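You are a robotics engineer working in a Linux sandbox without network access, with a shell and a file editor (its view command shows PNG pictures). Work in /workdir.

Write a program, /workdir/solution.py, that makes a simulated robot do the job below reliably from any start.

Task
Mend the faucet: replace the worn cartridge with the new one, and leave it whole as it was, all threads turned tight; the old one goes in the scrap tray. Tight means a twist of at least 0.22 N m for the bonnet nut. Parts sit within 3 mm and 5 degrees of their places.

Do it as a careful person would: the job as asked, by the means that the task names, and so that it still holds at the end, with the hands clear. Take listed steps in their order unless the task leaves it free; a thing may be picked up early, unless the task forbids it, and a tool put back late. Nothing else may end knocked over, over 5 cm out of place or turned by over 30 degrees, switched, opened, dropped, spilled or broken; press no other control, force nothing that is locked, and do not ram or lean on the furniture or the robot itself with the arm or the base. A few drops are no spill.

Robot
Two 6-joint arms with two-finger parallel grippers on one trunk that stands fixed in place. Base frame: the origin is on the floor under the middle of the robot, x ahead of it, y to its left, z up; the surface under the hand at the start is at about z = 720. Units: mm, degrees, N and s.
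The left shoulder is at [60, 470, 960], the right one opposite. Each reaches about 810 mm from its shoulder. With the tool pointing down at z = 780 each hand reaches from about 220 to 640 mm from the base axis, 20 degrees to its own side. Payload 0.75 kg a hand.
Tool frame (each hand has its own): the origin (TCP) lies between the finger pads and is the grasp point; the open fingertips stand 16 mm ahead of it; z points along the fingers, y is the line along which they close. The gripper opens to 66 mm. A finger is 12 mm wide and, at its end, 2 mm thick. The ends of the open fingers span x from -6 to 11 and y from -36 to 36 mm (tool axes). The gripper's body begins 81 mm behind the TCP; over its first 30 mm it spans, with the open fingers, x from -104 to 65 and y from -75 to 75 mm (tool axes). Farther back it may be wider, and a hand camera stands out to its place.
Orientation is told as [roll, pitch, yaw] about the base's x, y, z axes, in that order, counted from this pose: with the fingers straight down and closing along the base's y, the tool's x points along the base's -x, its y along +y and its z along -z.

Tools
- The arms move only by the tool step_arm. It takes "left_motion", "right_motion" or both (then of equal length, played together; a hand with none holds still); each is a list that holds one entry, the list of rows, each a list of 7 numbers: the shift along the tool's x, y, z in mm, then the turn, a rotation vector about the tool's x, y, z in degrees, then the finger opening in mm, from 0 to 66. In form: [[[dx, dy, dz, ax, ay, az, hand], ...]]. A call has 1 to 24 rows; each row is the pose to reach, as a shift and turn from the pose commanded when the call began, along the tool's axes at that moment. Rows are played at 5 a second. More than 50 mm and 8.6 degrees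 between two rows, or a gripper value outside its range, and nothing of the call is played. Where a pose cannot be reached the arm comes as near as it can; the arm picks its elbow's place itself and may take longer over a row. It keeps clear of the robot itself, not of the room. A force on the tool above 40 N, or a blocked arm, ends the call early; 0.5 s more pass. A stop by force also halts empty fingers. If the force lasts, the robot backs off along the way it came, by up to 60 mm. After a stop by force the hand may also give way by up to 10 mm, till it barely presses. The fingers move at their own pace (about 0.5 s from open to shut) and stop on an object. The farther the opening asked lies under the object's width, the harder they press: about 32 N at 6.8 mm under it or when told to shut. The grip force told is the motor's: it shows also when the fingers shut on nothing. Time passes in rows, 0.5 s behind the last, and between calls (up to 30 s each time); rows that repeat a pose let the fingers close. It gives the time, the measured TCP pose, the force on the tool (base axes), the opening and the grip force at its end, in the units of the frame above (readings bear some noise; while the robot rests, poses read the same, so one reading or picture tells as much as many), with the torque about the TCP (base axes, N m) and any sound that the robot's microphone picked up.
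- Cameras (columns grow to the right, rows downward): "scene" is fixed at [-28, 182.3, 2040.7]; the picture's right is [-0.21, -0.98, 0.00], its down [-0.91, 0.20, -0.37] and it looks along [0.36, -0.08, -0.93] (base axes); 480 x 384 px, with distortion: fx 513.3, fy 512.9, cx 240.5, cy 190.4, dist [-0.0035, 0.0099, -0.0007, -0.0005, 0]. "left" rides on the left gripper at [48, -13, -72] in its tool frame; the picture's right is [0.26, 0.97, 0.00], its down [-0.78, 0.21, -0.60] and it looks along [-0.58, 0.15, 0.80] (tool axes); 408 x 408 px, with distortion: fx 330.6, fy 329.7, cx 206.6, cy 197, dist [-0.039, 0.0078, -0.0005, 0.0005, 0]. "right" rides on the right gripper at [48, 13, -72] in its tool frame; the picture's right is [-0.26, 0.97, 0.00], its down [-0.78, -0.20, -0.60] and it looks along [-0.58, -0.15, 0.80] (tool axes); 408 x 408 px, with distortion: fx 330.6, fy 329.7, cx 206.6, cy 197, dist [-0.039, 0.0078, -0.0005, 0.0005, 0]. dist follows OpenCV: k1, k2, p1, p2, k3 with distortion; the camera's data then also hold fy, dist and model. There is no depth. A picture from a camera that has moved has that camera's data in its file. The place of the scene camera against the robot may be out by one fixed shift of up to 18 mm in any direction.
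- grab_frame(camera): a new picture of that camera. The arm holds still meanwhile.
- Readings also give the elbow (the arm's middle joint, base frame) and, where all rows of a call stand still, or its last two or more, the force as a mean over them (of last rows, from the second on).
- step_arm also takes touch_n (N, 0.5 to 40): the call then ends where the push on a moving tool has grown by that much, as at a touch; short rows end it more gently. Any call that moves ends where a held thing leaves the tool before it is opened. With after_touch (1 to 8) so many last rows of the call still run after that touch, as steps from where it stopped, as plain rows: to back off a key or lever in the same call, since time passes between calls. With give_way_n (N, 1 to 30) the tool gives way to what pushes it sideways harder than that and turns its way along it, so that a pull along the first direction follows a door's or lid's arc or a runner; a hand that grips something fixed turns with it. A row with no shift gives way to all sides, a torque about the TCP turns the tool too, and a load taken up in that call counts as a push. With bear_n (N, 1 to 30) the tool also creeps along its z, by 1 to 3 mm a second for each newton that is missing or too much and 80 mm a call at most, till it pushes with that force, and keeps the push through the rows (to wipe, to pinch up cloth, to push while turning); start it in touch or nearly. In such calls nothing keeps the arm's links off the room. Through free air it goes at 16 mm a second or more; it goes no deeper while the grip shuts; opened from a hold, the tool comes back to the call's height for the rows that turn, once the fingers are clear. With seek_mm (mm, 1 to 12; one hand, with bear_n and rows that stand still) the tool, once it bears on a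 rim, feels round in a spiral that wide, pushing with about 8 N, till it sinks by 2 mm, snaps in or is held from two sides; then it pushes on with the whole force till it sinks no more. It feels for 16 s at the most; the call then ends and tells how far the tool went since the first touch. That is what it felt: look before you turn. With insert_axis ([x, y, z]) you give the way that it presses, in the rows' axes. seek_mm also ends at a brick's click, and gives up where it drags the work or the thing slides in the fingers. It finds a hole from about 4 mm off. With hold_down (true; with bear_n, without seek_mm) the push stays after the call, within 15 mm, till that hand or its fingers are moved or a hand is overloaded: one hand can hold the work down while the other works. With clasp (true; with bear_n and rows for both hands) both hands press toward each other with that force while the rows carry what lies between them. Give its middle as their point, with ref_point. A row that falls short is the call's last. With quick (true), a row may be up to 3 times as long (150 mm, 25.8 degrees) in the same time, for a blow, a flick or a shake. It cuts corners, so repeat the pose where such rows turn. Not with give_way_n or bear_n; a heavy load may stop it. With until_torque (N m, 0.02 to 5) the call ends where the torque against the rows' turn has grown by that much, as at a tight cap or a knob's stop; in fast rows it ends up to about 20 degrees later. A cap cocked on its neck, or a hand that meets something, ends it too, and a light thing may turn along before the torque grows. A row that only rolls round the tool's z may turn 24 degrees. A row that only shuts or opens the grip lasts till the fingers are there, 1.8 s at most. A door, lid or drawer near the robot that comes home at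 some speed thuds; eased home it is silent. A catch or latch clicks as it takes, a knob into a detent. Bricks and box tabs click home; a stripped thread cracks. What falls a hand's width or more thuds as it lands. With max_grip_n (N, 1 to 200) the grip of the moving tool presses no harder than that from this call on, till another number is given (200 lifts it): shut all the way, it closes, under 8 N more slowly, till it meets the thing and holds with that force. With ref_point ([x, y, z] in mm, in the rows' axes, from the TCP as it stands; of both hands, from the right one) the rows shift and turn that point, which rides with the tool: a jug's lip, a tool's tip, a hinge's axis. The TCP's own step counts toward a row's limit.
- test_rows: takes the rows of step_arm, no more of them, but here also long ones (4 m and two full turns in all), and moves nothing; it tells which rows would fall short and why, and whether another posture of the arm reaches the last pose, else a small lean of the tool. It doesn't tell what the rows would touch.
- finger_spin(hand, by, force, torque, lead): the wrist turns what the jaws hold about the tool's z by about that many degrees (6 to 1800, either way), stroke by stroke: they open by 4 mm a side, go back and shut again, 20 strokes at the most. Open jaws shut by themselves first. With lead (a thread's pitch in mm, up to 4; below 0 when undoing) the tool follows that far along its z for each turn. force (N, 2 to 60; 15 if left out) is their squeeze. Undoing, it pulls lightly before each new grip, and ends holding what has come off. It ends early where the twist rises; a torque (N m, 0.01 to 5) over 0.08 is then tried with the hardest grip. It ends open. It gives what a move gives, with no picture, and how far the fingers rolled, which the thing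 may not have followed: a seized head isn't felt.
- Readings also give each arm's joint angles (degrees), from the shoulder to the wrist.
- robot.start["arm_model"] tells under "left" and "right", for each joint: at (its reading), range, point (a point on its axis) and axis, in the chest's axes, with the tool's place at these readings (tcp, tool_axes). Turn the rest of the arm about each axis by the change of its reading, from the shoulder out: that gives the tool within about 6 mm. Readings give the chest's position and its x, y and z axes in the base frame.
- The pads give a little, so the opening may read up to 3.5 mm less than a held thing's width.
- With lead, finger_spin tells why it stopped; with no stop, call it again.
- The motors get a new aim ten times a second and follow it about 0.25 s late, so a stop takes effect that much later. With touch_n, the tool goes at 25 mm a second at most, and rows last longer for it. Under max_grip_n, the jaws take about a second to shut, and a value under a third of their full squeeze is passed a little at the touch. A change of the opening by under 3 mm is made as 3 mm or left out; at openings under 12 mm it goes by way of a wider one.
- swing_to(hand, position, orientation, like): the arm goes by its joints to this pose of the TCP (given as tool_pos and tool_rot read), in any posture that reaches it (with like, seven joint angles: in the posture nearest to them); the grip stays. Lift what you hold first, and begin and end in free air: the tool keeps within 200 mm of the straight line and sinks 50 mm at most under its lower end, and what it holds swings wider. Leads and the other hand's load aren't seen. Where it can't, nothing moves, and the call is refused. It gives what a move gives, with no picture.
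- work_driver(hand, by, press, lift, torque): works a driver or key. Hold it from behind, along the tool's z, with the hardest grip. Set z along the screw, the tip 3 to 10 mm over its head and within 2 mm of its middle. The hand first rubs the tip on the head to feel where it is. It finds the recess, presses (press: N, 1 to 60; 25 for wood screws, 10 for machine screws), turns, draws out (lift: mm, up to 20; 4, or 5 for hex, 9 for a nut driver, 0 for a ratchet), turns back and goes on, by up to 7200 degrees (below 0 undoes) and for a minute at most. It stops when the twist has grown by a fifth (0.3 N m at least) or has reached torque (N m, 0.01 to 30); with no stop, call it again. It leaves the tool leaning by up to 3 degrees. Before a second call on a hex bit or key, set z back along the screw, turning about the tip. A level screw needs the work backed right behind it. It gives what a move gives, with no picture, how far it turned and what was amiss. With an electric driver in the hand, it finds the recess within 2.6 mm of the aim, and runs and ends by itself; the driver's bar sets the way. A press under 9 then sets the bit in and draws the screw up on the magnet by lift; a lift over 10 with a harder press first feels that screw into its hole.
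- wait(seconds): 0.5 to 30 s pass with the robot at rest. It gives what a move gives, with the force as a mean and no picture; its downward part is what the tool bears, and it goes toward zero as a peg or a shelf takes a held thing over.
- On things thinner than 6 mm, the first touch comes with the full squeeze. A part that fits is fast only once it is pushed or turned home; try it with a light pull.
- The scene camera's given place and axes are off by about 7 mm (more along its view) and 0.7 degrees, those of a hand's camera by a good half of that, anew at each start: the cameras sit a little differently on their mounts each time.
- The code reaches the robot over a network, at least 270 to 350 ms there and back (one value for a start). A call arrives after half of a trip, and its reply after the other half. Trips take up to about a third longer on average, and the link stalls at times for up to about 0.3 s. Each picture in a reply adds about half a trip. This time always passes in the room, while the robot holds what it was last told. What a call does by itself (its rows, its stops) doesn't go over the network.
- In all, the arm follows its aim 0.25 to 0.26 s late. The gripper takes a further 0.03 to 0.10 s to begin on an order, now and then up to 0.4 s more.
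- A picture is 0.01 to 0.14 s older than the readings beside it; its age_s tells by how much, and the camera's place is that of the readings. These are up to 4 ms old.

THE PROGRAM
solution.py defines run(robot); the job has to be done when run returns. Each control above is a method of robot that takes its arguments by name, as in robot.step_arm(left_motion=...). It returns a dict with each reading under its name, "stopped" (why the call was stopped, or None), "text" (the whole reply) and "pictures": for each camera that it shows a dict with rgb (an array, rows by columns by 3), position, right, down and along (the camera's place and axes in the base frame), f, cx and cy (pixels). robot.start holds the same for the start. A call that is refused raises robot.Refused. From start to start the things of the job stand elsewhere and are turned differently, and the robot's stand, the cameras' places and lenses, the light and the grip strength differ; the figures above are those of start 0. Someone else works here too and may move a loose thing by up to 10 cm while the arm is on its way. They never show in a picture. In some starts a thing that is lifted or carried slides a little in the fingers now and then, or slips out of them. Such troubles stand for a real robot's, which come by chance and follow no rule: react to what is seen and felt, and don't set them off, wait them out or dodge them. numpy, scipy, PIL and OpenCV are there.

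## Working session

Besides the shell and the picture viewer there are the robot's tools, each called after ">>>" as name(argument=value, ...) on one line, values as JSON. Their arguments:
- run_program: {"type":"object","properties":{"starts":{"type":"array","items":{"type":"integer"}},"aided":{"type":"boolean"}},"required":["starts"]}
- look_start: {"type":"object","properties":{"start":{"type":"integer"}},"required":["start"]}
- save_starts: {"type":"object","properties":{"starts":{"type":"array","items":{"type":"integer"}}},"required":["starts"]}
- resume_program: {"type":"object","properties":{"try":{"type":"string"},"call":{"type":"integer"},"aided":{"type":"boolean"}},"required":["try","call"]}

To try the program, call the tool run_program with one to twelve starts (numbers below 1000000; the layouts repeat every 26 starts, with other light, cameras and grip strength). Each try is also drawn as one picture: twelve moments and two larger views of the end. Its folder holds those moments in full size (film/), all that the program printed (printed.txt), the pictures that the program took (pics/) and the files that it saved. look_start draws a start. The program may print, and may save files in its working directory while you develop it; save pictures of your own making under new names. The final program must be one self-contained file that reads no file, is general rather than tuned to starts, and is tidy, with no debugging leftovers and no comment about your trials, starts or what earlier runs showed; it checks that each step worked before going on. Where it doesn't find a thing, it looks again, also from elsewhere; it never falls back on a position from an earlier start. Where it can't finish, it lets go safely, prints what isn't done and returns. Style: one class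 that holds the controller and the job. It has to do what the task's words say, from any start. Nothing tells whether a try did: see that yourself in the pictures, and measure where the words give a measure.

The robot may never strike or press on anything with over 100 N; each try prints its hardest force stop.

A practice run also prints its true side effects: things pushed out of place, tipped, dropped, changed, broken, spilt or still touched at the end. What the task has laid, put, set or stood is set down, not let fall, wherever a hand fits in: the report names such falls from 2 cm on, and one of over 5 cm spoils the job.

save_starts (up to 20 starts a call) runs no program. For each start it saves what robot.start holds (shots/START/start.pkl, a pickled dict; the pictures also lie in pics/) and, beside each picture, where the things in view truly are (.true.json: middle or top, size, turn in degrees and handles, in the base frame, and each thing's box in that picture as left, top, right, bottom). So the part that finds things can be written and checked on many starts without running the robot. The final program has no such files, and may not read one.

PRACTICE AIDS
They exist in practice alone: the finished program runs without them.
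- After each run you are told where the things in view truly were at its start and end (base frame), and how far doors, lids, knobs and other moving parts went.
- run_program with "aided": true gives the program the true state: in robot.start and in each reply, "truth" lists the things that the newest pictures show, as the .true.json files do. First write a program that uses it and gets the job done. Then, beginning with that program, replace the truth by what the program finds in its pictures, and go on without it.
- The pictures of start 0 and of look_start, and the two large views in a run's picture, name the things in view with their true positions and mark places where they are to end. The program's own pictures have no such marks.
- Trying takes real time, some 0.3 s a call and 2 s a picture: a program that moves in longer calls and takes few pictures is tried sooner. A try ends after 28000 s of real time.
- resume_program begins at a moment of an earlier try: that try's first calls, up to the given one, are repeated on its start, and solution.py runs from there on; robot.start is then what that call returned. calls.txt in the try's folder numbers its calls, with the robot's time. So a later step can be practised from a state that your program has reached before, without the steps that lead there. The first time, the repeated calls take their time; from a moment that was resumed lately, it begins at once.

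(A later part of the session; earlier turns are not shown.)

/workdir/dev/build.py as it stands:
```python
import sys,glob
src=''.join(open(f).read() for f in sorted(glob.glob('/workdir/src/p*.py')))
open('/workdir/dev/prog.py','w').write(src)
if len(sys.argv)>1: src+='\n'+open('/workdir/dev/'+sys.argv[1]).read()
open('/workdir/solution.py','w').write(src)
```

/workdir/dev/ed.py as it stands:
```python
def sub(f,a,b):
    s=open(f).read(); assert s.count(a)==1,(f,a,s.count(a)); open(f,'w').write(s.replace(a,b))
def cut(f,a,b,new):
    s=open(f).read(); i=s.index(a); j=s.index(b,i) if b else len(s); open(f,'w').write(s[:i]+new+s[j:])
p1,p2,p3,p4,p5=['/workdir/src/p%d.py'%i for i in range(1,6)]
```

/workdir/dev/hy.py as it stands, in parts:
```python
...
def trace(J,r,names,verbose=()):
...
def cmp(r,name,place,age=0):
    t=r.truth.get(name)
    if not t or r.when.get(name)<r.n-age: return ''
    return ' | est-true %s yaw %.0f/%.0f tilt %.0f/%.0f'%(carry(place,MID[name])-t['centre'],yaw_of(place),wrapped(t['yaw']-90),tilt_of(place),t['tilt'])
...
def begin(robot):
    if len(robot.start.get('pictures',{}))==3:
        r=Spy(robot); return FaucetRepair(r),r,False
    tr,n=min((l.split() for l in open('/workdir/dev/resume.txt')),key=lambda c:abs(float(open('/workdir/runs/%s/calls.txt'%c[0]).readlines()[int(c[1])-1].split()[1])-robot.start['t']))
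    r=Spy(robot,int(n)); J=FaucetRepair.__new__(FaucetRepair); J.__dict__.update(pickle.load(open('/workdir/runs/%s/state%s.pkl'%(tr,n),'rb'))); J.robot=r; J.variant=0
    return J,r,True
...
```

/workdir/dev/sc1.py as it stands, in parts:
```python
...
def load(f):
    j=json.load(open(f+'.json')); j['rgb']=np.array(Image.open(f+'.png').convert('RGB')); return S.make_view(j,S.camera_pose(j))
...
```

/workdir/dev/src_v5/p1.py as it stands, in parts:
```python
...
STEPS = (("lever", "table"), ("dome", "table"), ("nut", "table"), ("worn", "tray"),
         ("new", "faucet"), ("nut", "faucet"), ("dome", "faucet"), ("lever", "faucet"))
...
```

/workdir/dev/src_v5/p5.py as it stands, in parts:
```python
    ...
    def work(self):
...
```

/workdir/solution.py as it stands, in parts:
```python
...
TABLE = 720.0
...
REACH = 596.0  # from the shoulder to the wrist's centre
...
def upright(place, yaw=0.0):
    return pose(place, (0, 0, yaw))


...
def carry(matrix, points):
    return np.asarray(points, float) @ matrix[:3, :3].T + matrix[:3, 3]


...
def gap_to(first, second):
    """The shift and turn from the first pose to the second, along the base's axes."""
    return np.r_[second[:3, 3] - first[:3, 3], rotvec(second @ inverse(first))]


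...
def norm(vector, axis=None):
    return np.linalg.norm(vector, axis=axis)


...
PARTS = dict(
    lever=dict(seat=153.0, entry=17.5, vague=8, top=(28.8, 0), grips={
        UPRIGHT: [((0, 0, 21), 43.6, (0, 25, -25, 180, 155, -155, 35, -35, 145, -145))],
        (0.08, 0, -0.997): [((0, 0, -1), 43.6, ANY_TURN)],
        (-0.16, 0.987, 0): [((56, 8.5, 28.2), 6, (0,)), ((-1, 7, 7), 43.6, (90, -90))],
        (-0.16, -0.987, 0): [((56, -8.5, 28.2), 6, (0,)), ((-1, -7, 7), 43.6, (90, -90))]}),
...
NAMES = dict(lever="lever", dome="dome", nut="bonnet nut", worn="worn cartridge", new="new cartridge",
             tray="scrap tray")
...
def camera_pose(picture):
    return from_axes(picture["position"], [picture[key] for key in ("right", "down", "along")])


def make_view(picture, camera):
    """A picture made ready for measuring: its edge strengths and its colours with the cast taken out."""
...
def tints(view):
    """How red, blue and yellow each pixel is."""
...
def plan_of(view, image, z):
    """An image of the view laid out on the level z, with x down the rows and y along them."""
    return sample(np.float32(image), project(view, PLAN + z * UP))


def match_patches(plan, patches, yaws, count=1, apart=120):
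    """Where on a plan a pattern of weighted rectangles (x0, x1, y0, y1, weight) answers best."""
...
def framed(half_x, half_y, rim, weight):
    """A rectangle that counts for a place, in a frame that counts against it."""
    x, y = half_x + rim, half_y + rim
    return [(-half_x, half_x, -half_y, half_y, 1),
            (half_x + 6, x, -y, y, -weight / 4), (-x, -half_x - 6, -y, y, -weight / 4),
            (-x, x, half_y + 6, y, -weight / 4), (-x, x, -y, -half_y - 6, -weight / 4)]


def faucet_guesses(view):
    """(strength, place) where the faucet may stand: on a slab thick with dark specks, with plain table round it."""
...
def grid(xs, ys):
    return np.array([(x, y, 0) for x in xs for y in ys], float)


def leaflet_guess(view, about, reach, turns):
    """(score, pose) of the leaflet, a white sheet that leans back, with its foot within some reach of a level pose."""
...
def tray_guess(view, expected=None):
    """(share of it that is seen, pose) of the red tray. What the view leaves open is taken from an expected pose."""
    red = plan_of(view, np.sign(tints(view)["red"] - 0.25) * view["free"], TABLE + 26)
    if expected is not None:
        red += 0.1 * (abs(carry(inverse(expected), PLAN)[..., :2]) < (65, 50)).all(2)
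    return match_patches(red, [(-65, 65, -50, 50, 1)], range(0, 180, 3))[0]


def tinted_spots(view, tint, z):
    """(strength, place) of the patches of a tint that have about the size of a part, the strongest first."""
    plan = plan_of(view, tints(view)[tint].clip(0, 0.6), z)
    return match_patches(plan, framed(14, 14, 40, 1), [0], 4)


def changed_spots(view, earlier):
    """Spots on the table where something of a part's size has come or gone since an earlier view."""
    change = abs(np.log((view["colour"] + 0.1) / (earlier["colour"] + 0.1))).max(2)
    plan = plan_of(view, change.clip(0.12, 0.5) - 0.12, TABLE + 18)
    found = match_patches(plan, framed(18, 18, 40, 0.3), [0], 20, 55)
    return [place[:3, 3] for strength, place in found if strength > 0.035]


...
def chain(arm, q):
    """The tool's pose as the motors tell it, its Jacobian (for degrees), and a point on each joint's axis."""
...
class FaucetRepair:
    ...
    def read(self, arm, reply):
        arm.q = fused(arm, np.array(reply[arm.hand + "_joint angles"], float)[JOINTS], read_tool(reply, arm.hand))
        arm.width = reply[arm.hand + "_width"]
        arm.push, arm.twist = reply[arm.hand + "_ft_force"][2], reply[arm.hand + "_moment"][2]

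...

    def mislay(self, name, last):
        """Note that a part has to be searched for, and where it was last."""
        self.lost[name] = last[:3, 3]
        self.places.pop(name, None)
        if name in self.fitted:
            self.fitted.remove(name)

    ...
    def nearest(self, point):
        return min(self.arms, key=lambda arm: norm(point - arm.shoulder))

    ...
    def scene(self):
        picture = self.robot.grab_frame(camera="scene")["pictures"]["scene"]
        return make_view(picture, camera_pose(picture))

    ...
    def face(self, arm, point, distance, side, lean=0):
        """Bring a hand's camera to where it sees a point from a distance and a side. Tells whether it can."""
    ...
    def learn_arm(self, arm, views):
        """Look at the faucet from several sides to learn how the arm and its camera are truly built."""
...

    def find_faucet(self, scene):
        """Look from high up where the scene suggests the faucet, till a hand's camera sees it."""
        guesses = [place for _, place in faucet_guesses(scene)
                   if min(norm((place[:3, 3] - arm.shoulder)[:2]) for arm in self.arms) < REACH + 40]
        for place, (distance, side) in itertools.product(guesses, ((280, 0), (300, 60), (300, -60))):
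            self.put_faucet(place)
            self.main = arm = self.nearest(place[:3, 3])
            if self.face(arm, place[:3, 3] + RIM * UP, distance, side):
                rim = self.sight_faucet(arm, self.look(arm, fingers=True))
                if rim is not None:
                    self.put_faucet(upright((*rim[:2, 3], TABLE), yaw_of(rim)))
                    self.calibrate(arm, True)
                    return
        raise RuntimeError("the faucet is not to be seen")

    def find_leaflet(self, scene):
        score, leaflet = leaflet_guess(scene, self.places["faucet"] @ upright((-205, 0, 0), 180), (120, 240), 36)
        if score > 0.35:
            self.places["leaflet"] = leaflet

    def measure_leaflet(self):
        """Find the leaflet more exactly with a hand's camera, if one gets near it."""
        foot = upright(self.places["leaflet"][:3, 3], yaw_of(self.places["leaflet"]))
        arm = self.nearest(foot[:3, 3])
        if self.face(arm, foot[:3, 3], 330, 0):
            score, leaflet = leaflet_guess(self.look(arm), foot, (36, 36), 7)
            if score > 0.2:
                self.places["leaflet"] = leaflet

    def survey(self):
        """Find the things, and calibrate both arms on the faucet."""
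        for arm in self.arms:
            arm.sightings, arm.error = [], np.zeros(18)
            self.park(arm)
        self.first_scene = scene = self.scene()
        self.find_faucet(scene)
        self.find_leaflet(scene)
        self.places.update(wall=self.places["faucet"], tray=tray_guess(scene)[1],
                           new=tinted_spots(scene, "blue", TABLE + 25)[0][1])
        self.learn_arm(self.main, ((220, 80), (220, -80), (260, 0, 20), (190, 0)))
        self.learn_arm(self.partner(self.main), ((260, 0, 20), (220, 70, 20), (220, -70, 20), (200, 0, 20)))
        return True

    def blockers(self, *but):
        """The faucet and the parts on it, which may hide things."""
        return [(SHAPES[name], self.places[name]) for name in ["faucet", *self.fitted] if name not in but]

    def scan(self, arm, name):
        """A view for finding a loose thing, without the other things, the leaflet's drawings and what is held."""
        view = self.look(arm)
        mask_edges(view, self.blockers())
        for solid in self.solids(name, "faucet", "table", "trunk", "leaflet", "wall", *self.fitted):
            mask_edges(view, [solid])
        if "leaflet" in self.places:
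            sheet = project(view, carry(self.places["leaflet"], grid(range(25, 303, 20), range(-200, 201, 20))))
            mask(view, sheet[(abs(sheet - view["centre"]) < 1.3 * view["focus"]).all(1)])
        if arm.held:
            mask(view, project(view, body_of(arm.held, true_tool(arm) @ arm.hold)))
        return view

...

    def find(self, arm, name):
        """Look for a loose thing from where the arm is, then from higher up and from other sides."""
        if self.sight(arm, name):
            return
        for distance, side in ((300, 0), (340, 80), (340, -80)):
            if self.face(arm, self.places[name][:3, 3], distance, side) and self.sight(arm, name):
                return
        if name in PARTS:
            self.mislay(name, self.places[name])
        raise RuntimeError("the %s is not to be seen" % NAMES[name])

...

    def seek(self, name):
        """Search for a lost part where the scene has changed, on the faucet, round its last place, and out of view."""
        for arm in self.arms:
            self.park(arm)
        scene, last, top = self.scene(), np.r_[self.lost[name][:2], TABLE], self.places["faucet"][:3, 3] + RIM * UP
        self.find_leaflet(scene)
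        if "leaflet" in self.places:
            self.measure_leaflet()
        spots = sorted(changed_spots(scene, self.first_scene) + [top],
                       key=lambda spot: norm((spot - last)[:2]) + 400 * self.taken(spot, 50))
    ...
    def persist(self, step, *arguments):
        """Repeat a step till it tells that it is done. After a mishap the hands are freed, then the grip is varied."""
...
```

```bash
cd /workdir/dev; export PYTHONPATH=.:$PYTHONPATH; grep -n "def tinted_spots\|def find_faucet\|def find(\|def seek\|def changed_spots" ../src/*.py; cat > /tmp/e.py <<'E'
from ed import *
import glob
def where(t): return next(f for f in (p1,p2,p3,p4,p5) if t in open(f).read())
f=where('def tinted_spots')
cut(f,'def tinted_spots','def changed_spots','''def glimpse(view, name, faucet):
    """The rough pose of the leaflet, the red tray or the blue new cartridge in a wide view, or None."""
    if name == "leaflet":
        score, place = leaflet_guess(view, faucet @ upright((-205, 0, 0), 180), (120, 240), 36)
    elif name == "tray":
        score, place = tray_guess(view)
    else:
        blue = plan_of(view, tints(view)["blue"].clip(0, 0.6) * view["free"], TABLE + 25)
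        score, place = match_patches(blue, framed(14, 14, 40, 1), [0])[0]
    return place if score > (0.25 if name == "new" else 0.35) else None


''')
f=where('def find_faucet')
cut(f,'    def find_faucet','        for place, (distance, side) in itertools.product(guesses','''    def find_faucet(self, scenes):
        """Look from high up where the scenes suggest the faucet, then all along the table, till a hand sees it."""
        guesses = [place for scene in scenes for _, place in faucet_guesses(scene)
                   if min(norm((place[:3, 3] - arm.shoulder)[:2]) for arm in self.arms) < REACH + 40]
        guesses += [upright((450, y, TABLE)) for y in (0, 150, -150, 300, -300)]
''')
cut(f,'    def find_leaflet','    def measure_leaflet','''    def spot(self, name, scenes):
        """Note roughly where a thing is, from scenes or else from high over the table. Tells whether it is seen."""
        spots = carry(self.places["faucet"], grid((0, -150, 130), (0, -220, 220)))
        closer = (self.scan(self.nearest(spot), name) for spot in spots if self.face(self.nearest(spot), spot, 400, 0))
        for view in itertools.chain(scenes, closer):
            place = glimpse(view, name, self.places["faucet"])
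            if place is not None:
                self.places[name] = place
                return True
        return False

''')
cut(f,'        self.first_scene = scene = self.scene()','        self.learn_arm(self.main','''        self.first_scene, picture = self.scene(), self.robot.start["pictures"]["scene"]
        scenes = [self.first_scene, make_view(picture, camera_pose(picture))]
        self.find_faucet(scenes)
        self.places["wall"] = self.places["faucet"]
        self.spot("leaflet", scenes)
''')
sub(f,'''(200, 0, 20)))
        return True
''','''(200, 0, 20)))
        for name in ("tray", "new"):
            if not self.spot(name, scenes):
                raise RuntimeError("the %s is not to be seen" % NAMES[name])
        return True
''')
sub(f,'''        if "leaflet" in self.places:
            sheet =''','''        if "leaflet" in self.places and name != "leaflet":
            sheet =''')
f=where('def find(self')
sub(f,'''        if name in PARTS:
            self.mislay(name, self.places[name])
        raise''','''        self.mislay(name, self.places[name])
        raise''')
f=where('def seek(')
sub(f,'''        self.find_leaflet(scene)
        if "leaflet" in self.places:
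            self.measure_leaflet()
''','''        if self.spot("leaflet", [scene]):
            self.measure_leaflet()
        if name == "tray":
            del self.lost[name]
            return self.spot(name, [scene])
''')
sub(f,'"""Search for a lost part where','"""Search for a lost thing where')
f=where('def mislay')
sub(f,'Note that a part has to be searched for','Note that a thing has to be searched for')
E
python /tmp/e.py; python build.py; cd ..; diff solution.py dev/valid_v5.py | grep -c '^[<>]'; awk 'length>120' solution.py; grep -n '"tray"' solution.py; grep -n "find_leaflet\|tinted_spots" solution.py; cat dev/hx.py
```

```text
../src/p1.py:559:def tinted_spots(view, tint, z):
../src/p1.py:565:def changed_spots(view, earlier):
../src/p4.py:58:    def find_faucet(self, scene):
../src/p4.py:141:    def find(self, arm, name):
../src/p4.py:181:    def seek(self, name):
63
202:STEPS = (("lever", "table"), ("dome", "table"), ("nut", "table"), ("worn", "tray"),
563:    elif name == "tray":
1365:        for name in ("tray", "new"):
1390:        if name == "tray":
1456:        if name == "tray":
1561:        if goal == "tray":
1562:            spots = carry(self.places["tray"], [(x, y, 4) for y in (0, -12, 12) for x in (0, -26, 26)])
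1570:        if goal in ("aside", "tray"):
1653:            for step in ["tray"] * (goal == "tray") + ["table", "hand", "aside"]:
1682:            if q is not None and (above or self.clear(arm, [q], 4, but=[*PARTS, "tray", "leaflet"])):
1779:        for _ in range(3 if goal == "tray" else 0):
1780:            expected = self.places["tray"]
1781:            self.find(arm, "tray")
1783:            if norm((self.places["tray"] - expected)[:3, 3]) < 30:
1916:        in_tray = (abs(middle_of(name, inverse(self.places["tray"]) @ place) - 25 * UP) < (52, 37, 25)).all()
1918:        return goal == ("tray" if in_tray else "table" if standing else None)
import pickle,time,sys
np.set_printoptions(precision=2,suppress=True,linewidth=220,floatmode='fixed',sign=' ')
class Spy:
    def __init__(s,robot,n=0): s.arms=[]; s.r=robot; s.n=n; s.log=[]; s.start=robot.start; s.Refused=robot.Refused; s.last=robot.start; s.t=0; s.truth={}; s.when={}; s.take(robot.start)
    def take(s,o):
        s.t=o.get('t',s.t)
        for t in o.get('truth',[]):
            if 'centre' in t: k=t['name'].split()[{'n':0,'w':0}.get(t['name'][0],-1)]
            else: continue
            u=s.truth.get(k)
            if u and not any(a.held==k for a in getattr(s,'arms',[])) and (norm(np.array(u['centre'])-t['centre'])>12 or abs(u['tilt']-t['tilt'])>20): print('JUMP',k,s.when[k],u['centre'],'->',t['centre'],'tilt',t['tilt'])
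            s.truth[k]=t; s.when[k]=s.n
    def __getattr__(s,k):
        def f(**kw):
            o=getattr(s.r,k)(**kw); s.n+=1; s.last=o; s.take(o)
            s.log.append((s.n,k,kw,{a:b for a,b in o.items() if a!='pictures'}))
            l=[l for l in o['text'].split('\n') if not l.startswith(('left_','right_','chest','t:','Picture','picture')) and 'joints allow' not in l and 'stops so far' not in l and l.strip()]
            if k!='grab_frame' and (l or o['stopped']): print('   >>',s.n,k,o['stopped'],l)
            return o
        return f
```

```bash
cd /workdir/dev; export PYTHONPATH=.:$PYTHONPATH; cp ../solution.py cand_v6.py; cat > x8.py <<'E'
exec(open('/workdir/dev/hy.py').read())
def run(robot):
    J,r,_=begin(robot); r.arms=J.arms
    globals()['faucet_guesses']=lambda v:[]
    spot=J.spot
    def blind(name,scenes):
        n=r.n; o=spot(name,[])
        ref=next((p for p in (glimpse(s,name,J.places['faucet']) for s in scenes) if p is not None),None)
        if not o: print(name,'NOT FOUND',r.n-n); return o
        p=J.places[name]
        print(name,'calls',r.n-n,p[:2,3].round(),'vs scene',None if ref is None else gap_to(ref,p)[[0,1,5]].round(),cmp(r,name,p,99) if name!='leaflet' else '')
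        return o
    J.spot=blind
    print('survey',J.persist(J.survey),r.n,J.places['faucet'][:2,3].round())
E
python build.py x8.py
```

```text
(no output)
```

>>> run_program(starts=[0,2,5,6,8,12,13,17,18,21,23,90], aided=true)

```text
start 0: the program ran to its end; ended at 127 s after 45 calls; force stops 0; side effects: none; picture: runs/057_start0/film.png
truly, at the start (base frame, mm): new cartridge middle [472.0, 15.0, 758.0], turned 68.0 degrees; trim dome middle [403.0, 120.0, 856.0], turned -45.0 degrees; faucet lever middle [381.0, 98.0, 892.0], turned -45.0 degrees; scrap tray top [529.0, -123.0, 724.0], turned 45.0 degrees; scrap tray middle [529.0, -123.0, 734.0], turned 45.0 degrees; faucet leaflet middle [621.0, 336.0, 853.0], turned -64.0 degrees
truly, at the end (base frame, mm): new cartridge middle [472.0, 15.0, 758.0], turned 68.0 degrees; trim dome middle [403.0, 120.0, 856.0], turned -45.0 degrees; faucet lever middle [381.0, 98.0, 892.0], turned -45.0 degrees; scrap tray top [529.0, -123.0, 724.0], turned 45.0 degrees
leaflet calls 10 [ 539.00  288.00] vs scene [ 6.00  6.00  3.00] 
tray calls 4 [ 534.00 -120.00] vs scene [ 12.00  16.00   0.00]  | est-true [ 5.00  3.00  0.00] yaw 45/-45 tilt 0/0
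new calls 4 [ 474.00    4.00] vs scene [ 12.00   0.00   0.00]  | est-true [  3.45 -11.00   0.30] yaw 0/-22 tilt 0/0
survey True 45 [ 409.00  122.00]

start 2: the program ran to its end; ended at 136 s after 48 calls; force stops 0; side effects: none; picture: runs/057_start2/film.png
truly, at the start (base frame, mm): new cartridge middle [474.0, 20.0, 758.0], turned 44.0 degrees; trim dome middle [520.0, 150.0, 856.0], turned -90.0 degrees; faucet lever middle [489.0, 150.0, 892.0], turned -90.0 degrees; scrap tray top [510.0, -140.0, 724.0], turned -90.0 degrees; scrap tray middle [510.0, -140.0, 734.0], turned -90.0 degrees
truly, at the end (base frame, mm): new cartridge middle [474.0, 20.0, 758.0], turned 44.0 degrees; trim dome middle [520.0, 150.0, 856.0], turned -90.0 degrees; faucet lever middle [489.0, 150.0, 892.0], turned -90.0 degrees; scrap tray top [510.0, -140.0, 724.0], turned -90.0 degrees; scrap tray middle [510.0, -140.0, 734.0], turned -90.0 degrees
leaflet calls 2 [ 706.00  134.00] vs scene [  8.00 -16.00  -3.00] 
tray calls 9 [ 506.00 -144.00] vs scene [  0.00 -24.00   0.00]  | est-true [-4.00 -4.00  0.00] yaw 90/-180 tilt 0/0
new calls 8 [ 466.00    8.00] vs scene [  0.00 -32.00   0.00]  | est-true [ -6.55 -12.00   0.30] yaw 0/-46 tilt 0/0
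survey True 48 [ 516.00  146.00]

start 5: the program ran to its end; ended at 117 s after 41 calls; force stops 0; side effects: none; picture: runs/057_start5/film.png
truly, at the start (base frame, mm): new cartridge middle [395.0, -177.0, 758.0], turned 148.0 degrees; trim dome middle [420.0, -50.0, 856.0], turned -90.0 degrees; faucet lever middle [389.0, -50.0, 892.0], turned -90.0 degrees; scrap tray top [410.0, -340.0, 724.0], turned -90.0 degrees; scrap tray middle [410.0, -340.0, 734.0], turned -90.0 degrees
truly, at the end (base frame, mm): new cartridge middle [395.0, -177.0, 758.0], turned 148.0 degrees; trim dome middle [420.0, -50.0, 856.0], turned -90.0 degrees; faucet lever middle [389.0, -50.0, 892.0], turned -90.0 degrees; scrap tray top [410.0, -340.0, 724.0], turned -90.0 degrees; scrap tray middle [410.0, -340.0, 734.0], turned -90.0 degrees
leaflet calls 2 [691.00 -75.00] vs scene [ 8.00 -0.00  3.00] 
tray calls 10 [ 402.00 -340.00] vs scene [-4.00  0.00 -3.00]  | est-true [-8.00  0.00  0.00] yaw 87/-180 tilt 0/0
new calls 2 [ 382.00 -180.00] vs scene [-8.00  0.00  0.00]  | est-true [-11.55  -3.00   0.30] yaw 0/58 tilt 0/0
survey True 41 [414.00 -51.00]

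start 6: the program ran to its end; ended at 130 s after 47 calls; force stops 0; side effects: none; picture: runs/057_start6/film.png
truly, at the start (base frame, mm): new cartridge middle [462.0, -9.0, 758.0], turned -175.0 degrees; trim dome middle [403.0, 120.0, 856.0], turned -45.0 degrees; faucet lever middle [381.0, 98.0, 892.0], turned -45.0 degrees; scrap tray top [502.0, -139.0, 724.0], turned -136.0 degrees; scrap tray middle [502.0, -139.0, 734.0], turned -136.0 degrees; faucet leaflet middle [563.0, 420.0, 853.0], turned -47.0 degrees
truly, at the end (base frame, mm): new cartridge middle [462.0, -9.0, 758.0], turned -175.0 degrees; trim dome middle [403.0, 120.0, 856.0], turned -45.0 degrees; faucet lever middle [381.0, 98.0, 892.0], turned -45.0 degrees; scrap tray top [502.0, -139.0, 724.0], turned -136.0 degrees
leaflet calls 12 [ 520.00  330.00] vs scene [ 33.00 -34.00  -3.00] 
tray calls 2 [ 494.00 -124.00] vs scene [ 0.00  8.00  0.00]  | est-true [-8.00 15.00  0.00] yaw 45/134 tilt 0/0
new calls 4 [458.00  -4.00] vs scene [ 4.00  4.00  0.00]  | est-true [-2.55  5.00  0.30] yaw 0/95 tilt 0/0
survey True 47 [ 389.00  130.00]

start 8: the program ran to its end; ended at 108 s after 40 calls; force stops 0; side effects: none; picture: runs/057_start8/film.png
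truly, at the start (base frame, mm): new cartridge middle [348.0, -219.0, 758.0], turned -145.0 degrees; trim dome middle [420.0, 50.0, 856.0], turned -90.0 degrees; faucet lever middle [389.0, 50.0, 892.0], turned -90.0 degrees; scrap tray top [428.0, -105.0, 724.0], turned 160.0 degrees; scrap tray middle [428.0, -105.0, 734.0], turned 160.0 degrees
truly, at the end (base frame, mm): new cartridge middle [348.0, -219.0, 758.0], turned -145.0 degrees; trim dome middle [420.0, 50.0, 856.0], turned -90.0 degrees; faucet lever middle [389.0, 50.0, 892.0], turned -90.0 degrees; scrap tray top [428.0, -105.0, 724.0], turned 160.0 degrees; scrap tray middle [428.0, -105.0, 734.0], turned 160.0 degrees
leaflet calls 2 [662.00 -56.00] vs scene [16.00 -8.00  0.00] 
tray calls 4 [ 426.00 -108.00] vs scene [12.00 -8.00  0.00]  | est-true [-2.00 -3.00  0.00] yaw 162/70 tilt 0/0
new calls 7 [ 342.00 -224.00] vs scene [ 8.00 -8.00  0.00]  | est-true [-4.55 -5.00  0.30] yaw 0/125 tilt 0/0
survey True 40 [ 417.00   47.00]

start 12: the program ran to its end; ended at 167 s after 59 calls; force stops 0; side effects: none; picture: runs/057_start12/film.png
truly, at the start (base frame, mm): new cartridge middle [330.0, 126.0, 758.0], turned -162.0 degrees; trim dome middle [470.0, 100.0, 856.0], turned -90.0 degrees; faucet lever middle [439.0, 100.0, 892.0], turned -90.0 degrees; scrap tray top [454.0, -89.0, 724.0], turned 155.0 degrees; scrap tray middle [454.0, -89.0, 734.0], turned 155.0 degrees
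truly, at the end (base frame, mm): new cartridge middle [330.0, 126.0, 758.0], turned -162.0 degrees; trim dome middle [470.0, 100.0, 856.0], turned -90.0 degrees; faucet lever middle [439.0, 100.0, 892.0], turned -90.0 degrees; scrap tray top [454.0, -89.0, 724.0], turned 155.0 degrees; scrap tray middle [454.0, -89.0, 734.0], turned 155.0 degrees
leaflet calls 6 [ 703.00  230.00] vs scene [-1.00 32.00  3.00] 
tray calls 7 [454.00 -76.00] vs scene [-8.00  8.00  3.00]  | est-true [  0.00  13.00   0.00] yaw 156/65 tilt 0/0
new calls 19 [ 322.00  140.00] vs scene [-20.00   8.00   0.00]  | est-true [-6.55 14.00  0.30] yaw 0/108 tilt 0/0
survey True 59 [ 466.00  116.00]

start 13: the program ran to its end; ended at 112 s after 42 calls; force stops 0; side effects: none; picture: runs/057_start13/film.png
truly, at the start (base frame, mm): new cartridge middle [281.0, 122.0, 758.0], turned 164.0 degrees; trim dome middle [403.0, 191.0, 856.0], turned -45.0 degrees; faucet lever middle [381.0, 169.0, 892.0], turned -45.0 degrees; scrap tray top [514.0, -64.0, 724.0], turned 16.0 degrees; scrap tray middle [514.0, -64.0, 734.0], turned 16.0 degrees; faucet leaflet middle [656.0, 348.0, 853.0], turned -25.0 degrees
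truly, at the end (base frame, mm): new cartridge middle [281.0, 122.0, 758.0], turned 164.0 degrees; trim dome middle [403.0, 191.0, 856.0], turned -45.0 degrees; faucet lever middle [381.0, 169.0, 892.0], turned -45.0 degrees; scrap tray top [514.0, -64.0, 724.0], turned 16.0 degrees; faucet leaflet middle [656.0, 348.0, 853.0], turned -25.0 degrees
leaflet calls 6 [ 613.00  280.00] vs scene [ -1.00 -11.00   3.00] 
tray calls 2 [522.00 -68.00] vs scene [ 16.00 -24.00  99.00]  | est-true [ 8.00 -4.00  0.00] yaw 114/-74 tilt 0/0
new calls 2 [ 290.00  116.00] vs scene [ 16.00 -24.00   0.00]  | est-true [10.45 -6.00  0.30] yaw 0/74 tilt 0/0
survey True 42 [ 416.00  179.00]

start 17: the program ran to its end; ended at 114 s after 40 calls; force stops 0; side effects: none; picture: runs/057_start17/film.png
truly, at the start (base frame, mm): new cartridge middle [529.0, -51.0, 758.0], turned -147.0 degrees; trim dome middle [420.0, 50.0, 856.0], turned -90.0 degrees; faucet lever middle [389.0, 50.0, 892.0], turned -90.0 degrees; scrap tray top [313.0, -153.0, 724.0], turned -17.0 degrees; scrap tray middle [313.0, -153.0, 734.0], turned -17.0 degrees
truly, at the end (base frame, mm): new cartridge middle [529.0, -51.0, 758.0], turned -147.0 degrees; trim dome middle [420.0, 50.0, 856.0], turned -90.0 degrees; faucet lever middle [389.0, 50.0, 892.0], turned -90.0 degrees; scrap tray top [313.0, -153.0, 724.0], turned -17.0 degrees; scrap tray middle [313.0, -153.0, 734.0], turned -17.0 degrees; faucet leaflet middle [723.0, 67.0, 853.0], turned -87.0 degrees
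leaflet calls 2 [ 626.00   54.00] vs scene [ 0.00 -8.00  3.00] 
tray calls 9 [ 306.00 -156.00] vs scene [-4.00 -8.00  0.00]  | est-true [-7.00 -3.00  0.00] yaw 162/-107 tilt 0/0
new calls 3 [526.00 -72.00] vs scene [  4.00 -20.00   0.00]  | est-true [ -1.55 -21.00   0.30] yaw 0/123 tilt 0/0
survey True 40 [ 412.00   46.00]

start 18: the program ran to its end; ended at 124 s after 44 calls; force stops 0; side effects: none; picture: runs/057_start18/film.png
truly, at the start (base frame, mm): new cartridge middle [417.0, -48.0, 758.0], turned -73.0 degrees; trim dome middle [403.0, 120.0, 856.0], turned -45.0 degrees; faucet lever middle [381.0, 98.0, 892.0], turned -45.0 degrees; scrap tray top [601.0, -92.0, 724.0], turned -45.0 degrees; scrap tray middle [601.0, -92.0, 734.0], turned -45.0 degrees
truly, at the end (base frame, mm): new cartridge middle [417.0, -48.0, 758.0], turned -73.0 degrees; trim dome middle [403.0, 120.0, 856.0], turned -45.0 degrees; faucet lever middle [381.0, 98.0, 892.0], turned -45.0 degrees; scrap tray top [601.0, -92.0, 724.0], turned -45.0 degrees
leaflet calls 7 [ 600.00  229.00] vs scene [17.00 40.00 -6.00] 
tray calls 4 [606.00 -80.00] vs scene [ 12.00   8.00   0.00]  | est-true [  5.00  12.00   0.00] yaw 135/-135 tilt 0/0
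new calls 4 [430.00 -48.00] vs scene [20.00 -4.00  0.00]  | est-true [ 14.45   0.00   0.30] yaw 0/-163 tilt 0/0
survey True 44 [ 407.00  127.00]

start 21: the program ran to its end; ended at 178 s after 64 calls; force stops 0; side effects: none; picture: runs/057_start21/film.png
truly, at the start (base frame, mm): new cartridge middle [348.0, -58.0, 758.0], turned -48.0 degrees; trim dome middle [520.0, 150.0, 856.0], turned -90.0 degrees; faucet lever middle [489.0, 150.0, 892.0], turned -90.0 degrees; scrap tray top [491.0, -31.0, 724.0], turned -174.0 degrees; scrap tray middle [491.0, -31.0, 734.0], turned -174.0 degrees
truly, at the end (base frame, mm): new cartridge middle [348.0, -58.0, 758.0], turned -48.0 degrees; trim dome middle [520.0, 150.0, 856.0], turned -90.0 degrees; faucet lever middle [489.0, 150.0, 892.0], turned -90.0 degrees; scrap tray top [491.0, -31.0, 724.0], turned -174.0 degrees; scrap tray middle [491.0, -31.0, 734.0], turned -174.0 degrees
leaflet calls 2 [ 744.00   96.00] vs scene [-1.00 24.00 -0.00] 
tray calls 9 [490.00 -32.00] vs scene [-12.00 -12.00   0.00]  | est-true [-1.00 -1.00  0.00] yaw 6/96 tilt 0/0
new calls 24 [350.00 -64.00] vs scene [ -4.00 -16.00   0.00]  | est-true [ 3.45 -6.00  0.30] yaw 0/-138 tilt 0/0
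survey True 64 [ 516.00  148.00]

start 23: the program ran to its end; ended at 101 s after 37 calls; force stops 0; side effects: none; picture: runs/057_start23/film.png
truly, at the start (base frame, mm): new cartridge middle [454.0, -36.0, 758.0], turned 39.0 degrees; trim dome middle [474.0, 120.0, 856.0], turned -45.0 degrees; faucet lever middle [452.0, 98.0, 892.0], turned -45.0 degrees; scrap tray top [573.0, -115.0, 724.0], turned 62.0 degrees; scrap tray middle [573.0, -115.0, 734.0], turned 62.0 degrees
truly, at the end (base frame, mm): new cartridge middle [454.0, -36.0, 758.0], turned 39.0 degrees; trim dome middle [474.0, 120.0, 856.0], turned -45.0 degrees; faucet lever middle [452.0, 98.0, 892.0], turned -45.0 degrees; scrap tray top [573.0, -115.0, 724.0], turned 62.0 degrees
leaflet calls 4 [ 731.00  237.00] vs scene [ 11.00 -11.00   0.00] 
tray calls 4 [ 558.00 -124.00] vs scene [-12.00   4.00   0.00]  | est-true [-15.00  -9.00   0.00] yaw 60/-28 tilt 0/0
new calls 4 [438.00 -44.00] vs scene [-8.00  8.00  0.00]  | est-true [-14.55  -8.00   0.30] yaw 0/-51 tilt 0/0
survey True 37 [ 465.00  109.00]

start 90: the program ran to its end; ended at 159 s after 57 calls; force stops 0; side effects: none; picture: runs/057_start90/film.png
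truly, at the start (base frame, mm): new cartridge middle [330.0, 126.0, 758.0], turned -162.0 degrees; trim dome middle [470.0, 100.0, 856.0], turned -90.0 degrees; faucet lever middle [439.0, 100.0, 892.0], turned -90.0 degrees; scrap tray top [454.0, -89.0, 724.0], turned 155.0 degrees; scrap tray middle [454.0, -89.0, 734.0], turned 155.0 degrees
truly, at the end (base frame, mm): new cartridge middle [330.0, 126.0, 758.0], turned -162.0 degrees; trim dome middle [470.0, 100.0, 856.0], turned -90.0 degrees; faucet lever middle [439.0, 100.0, 892.0], turned -90.0 degrees; scrap tray top [454.0, -89.0, 724.0], turned 155.0 degrees; scrap tray middle [454.0, -89.0, 734.0], turned 155.0 degrees
leaflet calls 2 [ 695.00  219.00] vs scene [ 6.00 40.00 -0.00] 
tray calls 9 [450.00 -96.00] vs scene [ 12.00   8.00   3.00]  | est-true [-4.00 -7.00  0.00] yaw 156/65 tilt 0/0
new calls 19 [ 322.00  120.00] vs scene [-4.00 16.00  0.00]  | est-true [-6.55 -6.00  0.30] yaw 0/108 tilt 0/0
survey True 57 [ 466.00   94.00]
```

```bash
cd /workdir/dev; export PYTHONPATH=.:$PYTHONPATH; cat > x9.py <<'E'
exec(open('/workdir/dev/hy.py').read())
def run(robot):
    J,r,_=begin(robot); r.arms=J.arms
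    trace(J,r,['seek'])
    survey=J.survey
    def s():
        o=survey(); J.places['tray']=upright((350,500,TABLE)); return o
    J.survey=s
    globals()['STEPS']=STEPS[:4]
    J.work()
E
python build.py x9.py
```

```text
(no output)
```

>>> run_program(starts=[90], aided=true)

```text
start 90: the program ran to its end; ended at 506 s after 245 calls; force stops 0; side effects: none; picture: runs/058_start90/film.png
truly, at the start (base frame, mm): new cartridge middle [330.0, 126.0, 758.0], turned -162.0 degrees; trim dome middle [470.0, 100.0, 856.0], turned -90.0 degrees; faucet lever middle [439.0, 100.0, 892.0], turned -90.0 degrees; scrap tray top [454.0, -89.0, 724.0], turned 155.0 degrees; scrap tray middle [454.0, -89.0, 734.0], turned 155.0 degrees
truly, at the end (base frame, mm): faucet lever middle [490.0, 336.0, 739.0], turned -111.0 degrees; worn cartridge middle [430.0, -80.0, 763.0], turned -56.0 degrees
   >> 38 step_arm None ['heard: pop']
   >> 68 step_arm None ['heard: pop']
Mishap: the scrap tray is not to be seen
 196-212 t435 seek  tray True []
The faucet is mended, and the worn cartridge is in the scrap tray.
```

```bash
cd /workdir/dev; export PYTHONPATH=.:$PYTHONPATH; python build.py; cd ..; cmp solution.py dev/cand_v6.py && echo same; tail -3 solution.py
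```

```text
same

def run(robot):
    FaucetRepair(robot).work()
```

>>> run_program(starts=[100,101,102,103,104,105,106,107,110,111,112,113])

```text
start 100: the program ran to its end; ended at 860 s after 424 calls; force stops 0; side effects: none; picture: runs/059_start100/film.png
truly, at the start (base frame, mm): new cartridge middle [547.0, 65.0, 758.0], turned -45.0 degrees; trim dome middle [420.0, 50.0, 856.0], turned -90.0 degrees; faucet lever middle [389.0, 50.0, 892.0], turned -90.0 degrees; scrap tray top [304.0, -133.0, 724.0], turned -63.0 degrees; scrap tray middle [304.0, -133.0, 734.0], turned -63.0 degrees
truly, at the end (base frame, mm): trim dome middle [420.0, 50.0, 856.0], turned -90.0 degrees; faucet lever middle [389.0, 50.0, 892.0], turned -91.0 degrees
The faucet is mended, and the worn cartridge is in the scrap tray.

start 101: the program ran to its end; ended at 881 s after 437 calls; force stops 0; side effects: none; picture: runs/059_start101/film.png
truly, at the start (base frame, mm): new cartridge middle [454.0, -36.0, 758.0], turned 39.0 degrees; trim dome middle [474.0, 120.0, 856.0], turned -45.0 degrees; faucet lever middle [452.0, 98.0, 892.0], turned -45.0 degrees; scrap tray top [573.0, -115.0, 724.0], turned 62.0 degrees
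truly, at the end (base frame, mm): trim dome middle [474.0, 120.0, 856.0], turned -56.0 degrees; faucet lever middle [452.0, 98.0, 892.0], turned -45.0 degrees; worn cartridge middle [576.0, -113.0, 763.0], turned -55.0 degrees
The faucet is mended, and the worn cartridge is in the scrap tray.

start 102: the program ran to its end; ended at 884 s after 421 calls; force stops 0; side effects: none; picture: runs/059_start102/film.png
truly, at the start (base frame, mm): new cartridge middle [503.0, 22.0, 758.0], turned 110.0 degrees; trim dome middle [403.0, 120.0, 856.0], turned -45.0 degrees; faucet lever middle [381.0, 98.0, 892.0], turned -45.0 degrees; scrap tray top [601.0, -92.0, 724.0], turned -45.0 degrees; faucet leaflet middle [609.0, 323.0, 853.0], turned -65.0 degrees
truly, at the end (base frame, mm): trim dome middle [403.0, 120.0, 856.0], turned -45.0 degrees; faucet lever middle [381.0, 98.0, 892.0], turned -45.0 degrees; worn cartridge middle [577.0, -82.0, 763.0], turned -53.0 degrees; scrap tray top [601.0, -92.0, 724.0], turned -45.0 degrees
The faucet is mended, and the worn cartridge is in the scrap tray.

start 103: the program ran to its end; ended at 830 s after 404 calls; force stops 0; side effects: none; picture: runs/059_start103/film.png
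truly, at the start (base frame, mm): new cartridge middle [413.0, 52.0, 758.0], turned 25.0 degrees; trim dome middle [520.0, 150.0, 856.0], turned -90.0 degrees; faucet lever middle [489.0, 150.0, 892.0], turned -90.0 degrees; scrap tray top [510.0, -140.0, 724.0], turned -90.0 degrees; scrap tray middle [510.0, -140.0, 734.0], turned -90.0 degrees
truly, at the end (base frame, mm): trim dome middle [520.0, 150.0, 856.0], turned -90.0 degrees; faucet lever middle [489.0, 150.0, 892.0], turned -91.0 degrees; worn cartridge middle [509.0, -141.0, 763.0], turned -55.0 degrees; scrap tray top [510.0, -140.0, 724.0], turned -90.0 degrees
The faucet is mended, and the worn cartridge is in the scrap tray.

start 104: the program ran to its end; ended at 897 s after 464 calls; force stops 0; side effects: none; picture: runs/059_start104/film.png
truly, at the start (base frame, mm): new cartridge middle [472.0, 15.0, 758.0], turned 68.0 degrees; trim dome middle [403.0, 120.0, 856.0], turned -45.0 degrees; faucet lever middle [381.0, 98.0, 892.0], turned -45.0 degrees; scrap tray top [529.0, -123.0, 724.0], turned 45.0 degrees; scrap tray middle [529.0, -123.0, 734.0], turned 45.0 degrees; faucet leaflet middle [621.0, 336.0, 853.0], turned -64.0 degrees
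truly, at the end (base frame, mm): trim dome middle [403.0, 120.0, 856.0], turned -46.0 degrees; faucet lever middle [381.0, 99.0, 892.0], turned -46.0 degrees; worn cartridge middle [525.0, -128.0, 763.0], turned -54.0 degrees
The faucet is mended, and the worn cartridge is in the scrap tray.

start 105: the program ran to its end; ended at 918 s after 454 calls; force stops 0; side effects: none; picture: runs/059_start105/film.png
truly, at the start (base frame, mm): new cartridge middle [480.0, 8.0, 758.0], turned -52.0 degrees; trim dome middle [403.0, 120.0, 856.0], turned -45.0 degrees; faucet lever middle [381.0, 98.0, 892.0], turned -45.0 degrees; scrap tray top [513.0, -130.0, 724.0], turned -70.0 degrees; scrap tray middle [513.0, -130.0, 734.0], turned -70.0 degrees; faucet leaflet middle [708.0, 317.0, 853.0], turned -57.0 degrees
truly, at the end (base frame, mm): trim dome middle [403.0, 120.0, 856.0], turned -46.0 degrees; faucet lever middle [381.0, 99.0, 892.0], turned -46.0 degrees; worn cartridge middle [516.0, -127.0, 763.0], turned -53.0 degrees; scrap tray top [513.0, -130.0, 724.0], turned -70.0 degrees
The faucet is mended, and the worn cartridge is in the scrap tray.

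start 106: the program ran to its end; ended at 890 s after 443 calls; force stops 1, the hardest at 40 N; side effects: none; picture: runs/059_start106/film.png
truly, at the start (base frame, mm): new cartridge middle [474.0, 20.0, 758.0], turned 44.0 degrees; trim dome middle [520.0, 150.0, 856.0], turned -90.0 degrees; faucet lever middle [489.0, 150.0, 892.0], turned -90.0 degrees; scrap tray top [510.0, -140.0, 724.0], turned -90.0 degrees; scrap tray middle [510.0, -140.0, 734.0], turned -90.0 degrees
truly, at the end (base frame, mm): trim dome middle [520.0, 150.0, 856.0], turned -90.0 degrees; faucet lever middle [489.0, 150.0, 892.0], turned -91.0 degrees; worn cartridge middle [513.0, -139.0, 763.0], turned -54.0 degrees; scrap tray top [510.0, -140.0, 724.0], turned -90.0 degrees
The faucet is mended, and the worn cartridge is in the scrap tray.

start 107: the program ran to its end; ended at 792 s after 404 calls; force stops 0; side effects: none; picture: runs/059_start107/film.png
truly, at the start (base frame, mm): new cartridge middle [335.0, -27.0, 758.0], turned -76.0 degrees; trim dome middle [403.0, 120.0, 856.0], turned -45.0 degrees; faucet lever middle [381.0, 98.0, 892.0], turned -45.0 degrees; scrap tray top [542.0, -99.0, 724.0], turned 151.0 degrees; scrap tray middle [542.0, -99.0, 734.0], turned 151.0 degrees
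truly, at the end (base frame, mm): trim dome middle [403.0, 120.0, 856.0], turned -46.0 degrees; faucet lever middle [381.0, 98.0, 892.0], turned -45.0 degrees; worn cartridge middle [542.0, -100.0, 763.0], turned -52.0 degrees; scrap tray top [542.0, -99.0, 724.0], turned 151.0 degrees; faucet leaflet middle [610.0, 411.0, 853.0], turned -47.0 degrees
The faucet is mended, and the worn cartridge is in the scrap tray.

start 110: the program ran to its end; ended at 958 s after 471 calls; force stops 0; side effects: none; picture: runs/059_start110/film.png
truly, at the start (base frame, mm): new cartridge middle [462.0, -9.0, 758.0], turned -175.0 degrees; trim dome middle [403.0, 120.0, 856.0], turned -45.0 degrees; faucet lever middle [381.0, 98.0, 892.0], turned -45.0 degrees; scrap tray top [502.0, -139.0, 724.0], turned -136.0 degrees; scrap tray middle [502.0, -139.0, 734.0], turned -136.0 degrees; faucet leaflet middle [563.0, 420.0, 853.0], turned -47.0 degrees
truly, at the end (base frame, mm): trim dome middle [403.0, 120.0, 856.0], turned -43.0 degrees; faucet lever middle [381.0, 99.0, 892.0], turned -46.0 degrees; worn cartridge middle [490.0, -148.0, 763.0], turned -53.0 degrees; scrap tray top [502.0, -139.0, 724.0], turned -136.0 degrees; faucet leaflet middle [563.0, 420.0, 853.0], turned -47.0 degrees
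The faucet is mended, and the worn cartridge is in the scrap tray.

start 111: the program ran to its end; ended at 883 s after 431 calls; force stops 1, the hardest at 40 N; side effects: none; picture: runs/059_start111/film.png
truly, at the start (base frame, mm): new cartridge middle [459.0, -122.0, 758.0], turned -148.0 degrees; trim dome middle [420.0, 50.0, 856.0], turned -90.0 degrees; faucet lever middle [389.0, 50.0, 892.0], turned -90.0 degrees; scrap tray top [410.0, -240.0, 724.0], turned -90.0 degrees; scrap tray middle [410.0, -240.0, 734.0], turned -90.0 degrees
truly, at the end (base frame, mm): trim dome middle [420.0, 50.0, 856.0], turned -90.0 degrees; faucet lever middle [389.0, 51.0, 892.0], turned -91.0 degrees; worn cartridge middle [415.0, -237.0, 763.0], turned -57.0 degrees; scrap tray top [410.0, -240.0, 724.0], turned -90.0 degrees; scrap tray middle [410.0, -240.0, 734.0], turned -90.0 degrees
The faucet is mended, and the worn cartridge is in the scrap tray.

start 112: the program ran to its end; ended at 869 s after 424 calls; force stops 0; side effects: none; picture: runs/059_start112/film.png
truly, at the start (base frame, mm): new cartridge middle [348.0, -219.0, 758.0], turned -145.0 degrees; trim dome middle [420.0, 50.0, 856.0], turned -90.0 degrees; faucet lever middle [389.0, 50.0, 892.0], turned -90.0 degrees; scrap tray top [428.0, -105.0, 724.0], turned 160.0 degrees; scrap tray middle [428.0, -105.0, 734.0], turned 160.0 degrees
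truly, at the end (base frame, mm): trim dome middle [420.0, 50.0, 856.0], turned -90.0 degrees; faucet lever middle [389.0, 51.0, 892.0], turned -91.0 degrees; worn cartridge middle [432.0, -105.0, 763.0], turned -45.0 degrees; scrap tray top [429.0, -105.0, 724.0], turned 160.0 degrees
The faucet is mended, and the worn cartridge is in the scrap tray.

start 113: the program ran to its end; ended at 877 s after 428 calls; force stops 1, the hardest at 40 N; side effects: none; picture: runs/059_start113/film.png
truly, at the start (base frame, mm): new cartridge middle [329.0, -97.0, 758.0], turned -73.0 degrees; trim dome middle [420.0, 50.0, 856.0], turned -90.0 degrees; faucet lever middle [389.0, 50.0, 892.0], turned -90.0 degrees; scrap tray top [468.0, -92.0, 724.0], turned 178.0 degrees; scrap tray middle [468.0, -92.0, 734.0], turned 178.0 degrees
truly, at the end (base frame, mm): trim dome middle [420.0, 50.0, 856.0], turned -90.0 degrees; faucet lever middle [389.0, 50.0, 892.0], turned -91.0 degrees; worn cartridge middle [473.0, -90.0, 763.0], turned -48.0 degrees; scrap tray top [468.0, -92.0, 724.0], turned 178.0 degrees
The faucet is mended, and the worn cartridge is in the scrap tray.
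```

View /workdir/runs/059_start100/film.png

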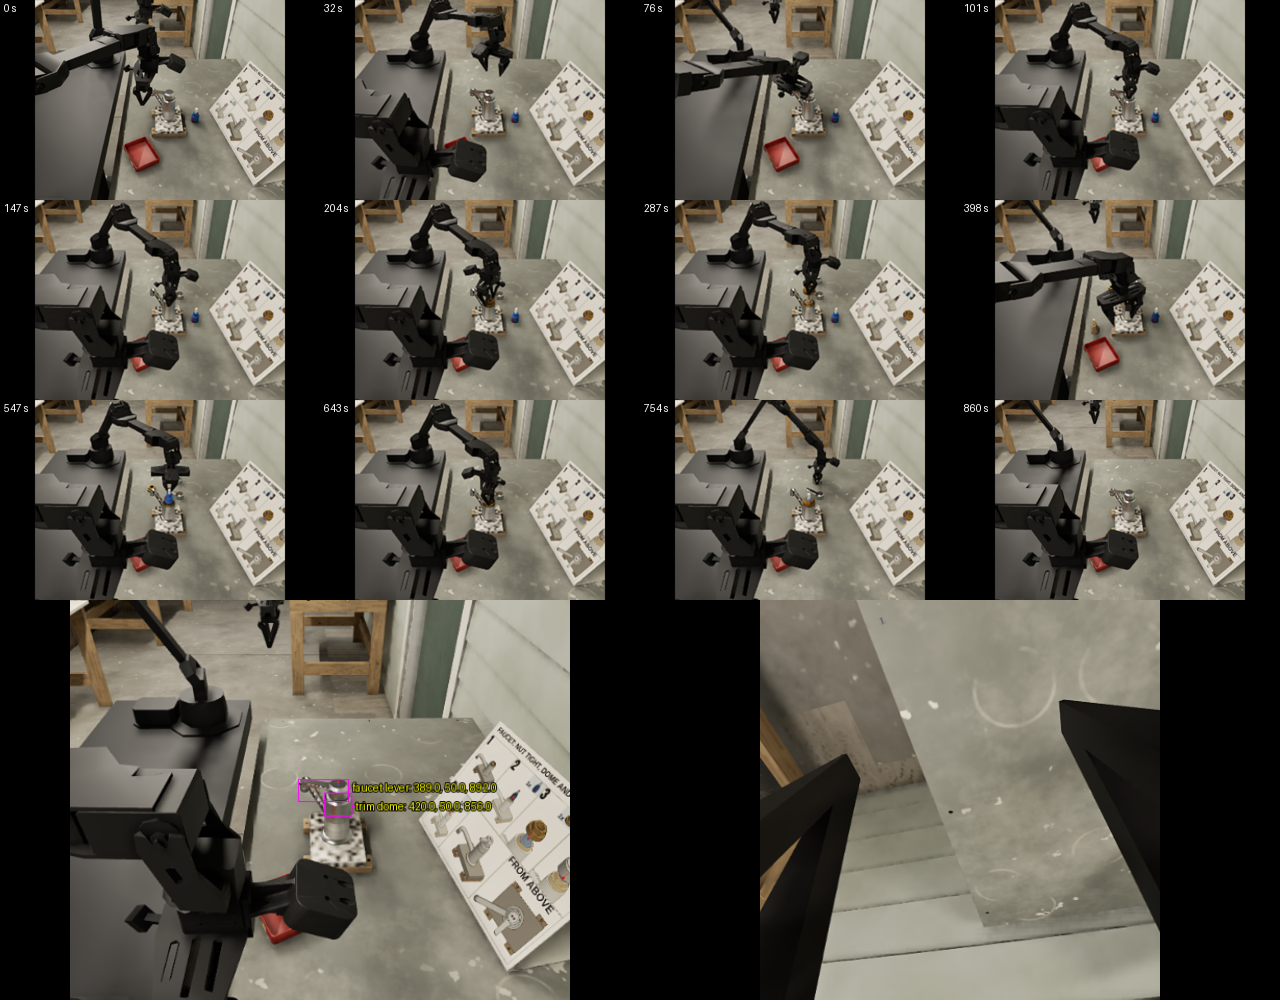

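```bash
cd /workdir; cp solution.py dev/valid_v6.py; rm -rf dev/src_v6; cp -r src dev/src_v6; python - <<'E'
import json,glob,numpy as np
for d in sorted(glob.glob('runs/059_*')): print(d[-3:],np.round(json.load(open(d+'/pics/000_scene.json'))['position']),end='; ')
E
ls runs/059_start100/pics | grep png | tr '\n' ' '
```

```text
100 [ 351. -696. 1434.]; 101 [ 594. -191. 1737.]; 102 [ 317. -509. 1532.]; 103 [ 208.  -62. 1703.]; 104 [ 164. -248. 2070.]; 105 [ 226.  124. 1744.]; 106 [ 239.  -54. 1711.]; 107 [ 311. -198. 1800.]; 110 [ 350. -140. 1793.]; 111 [ 170.    4. 1754.]; 112 [ -88.  220. 1531.]; 113 [ 260.  -18. 1737.]; 000_left.png 000_right.png 000_scene.png 006_scene.png 009_left.png 012_left.png 016_left.png 020_left.png 022_left.png 028_right.png 031_right.png 035_right.png 038_right.png 045_left.png 060_left.png 065_left.png 078_left.png 082_left.png 096_left.png 100_left.png 113_left.png 116_left.png 164_left.png 168_left.png 180_left.png 183_left.png 201_left.png 208_left.png 221_left.png 231_right.png 236_right.png 242_right.png 243_right.png 245_right.png 257_right.png 264_left.png 266_left.png 268_left.png 273_left.png 279_left.png 290_left.png 292_left.png 298_left.png 303_left.png 330_left.png 334_left.png 340_left.png 343_left.png 404_left.png 409_left.png 417_left.png 421_left.png 436_left.png 441_left.png 446_left.png 449_left.png 473_left.png 
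```

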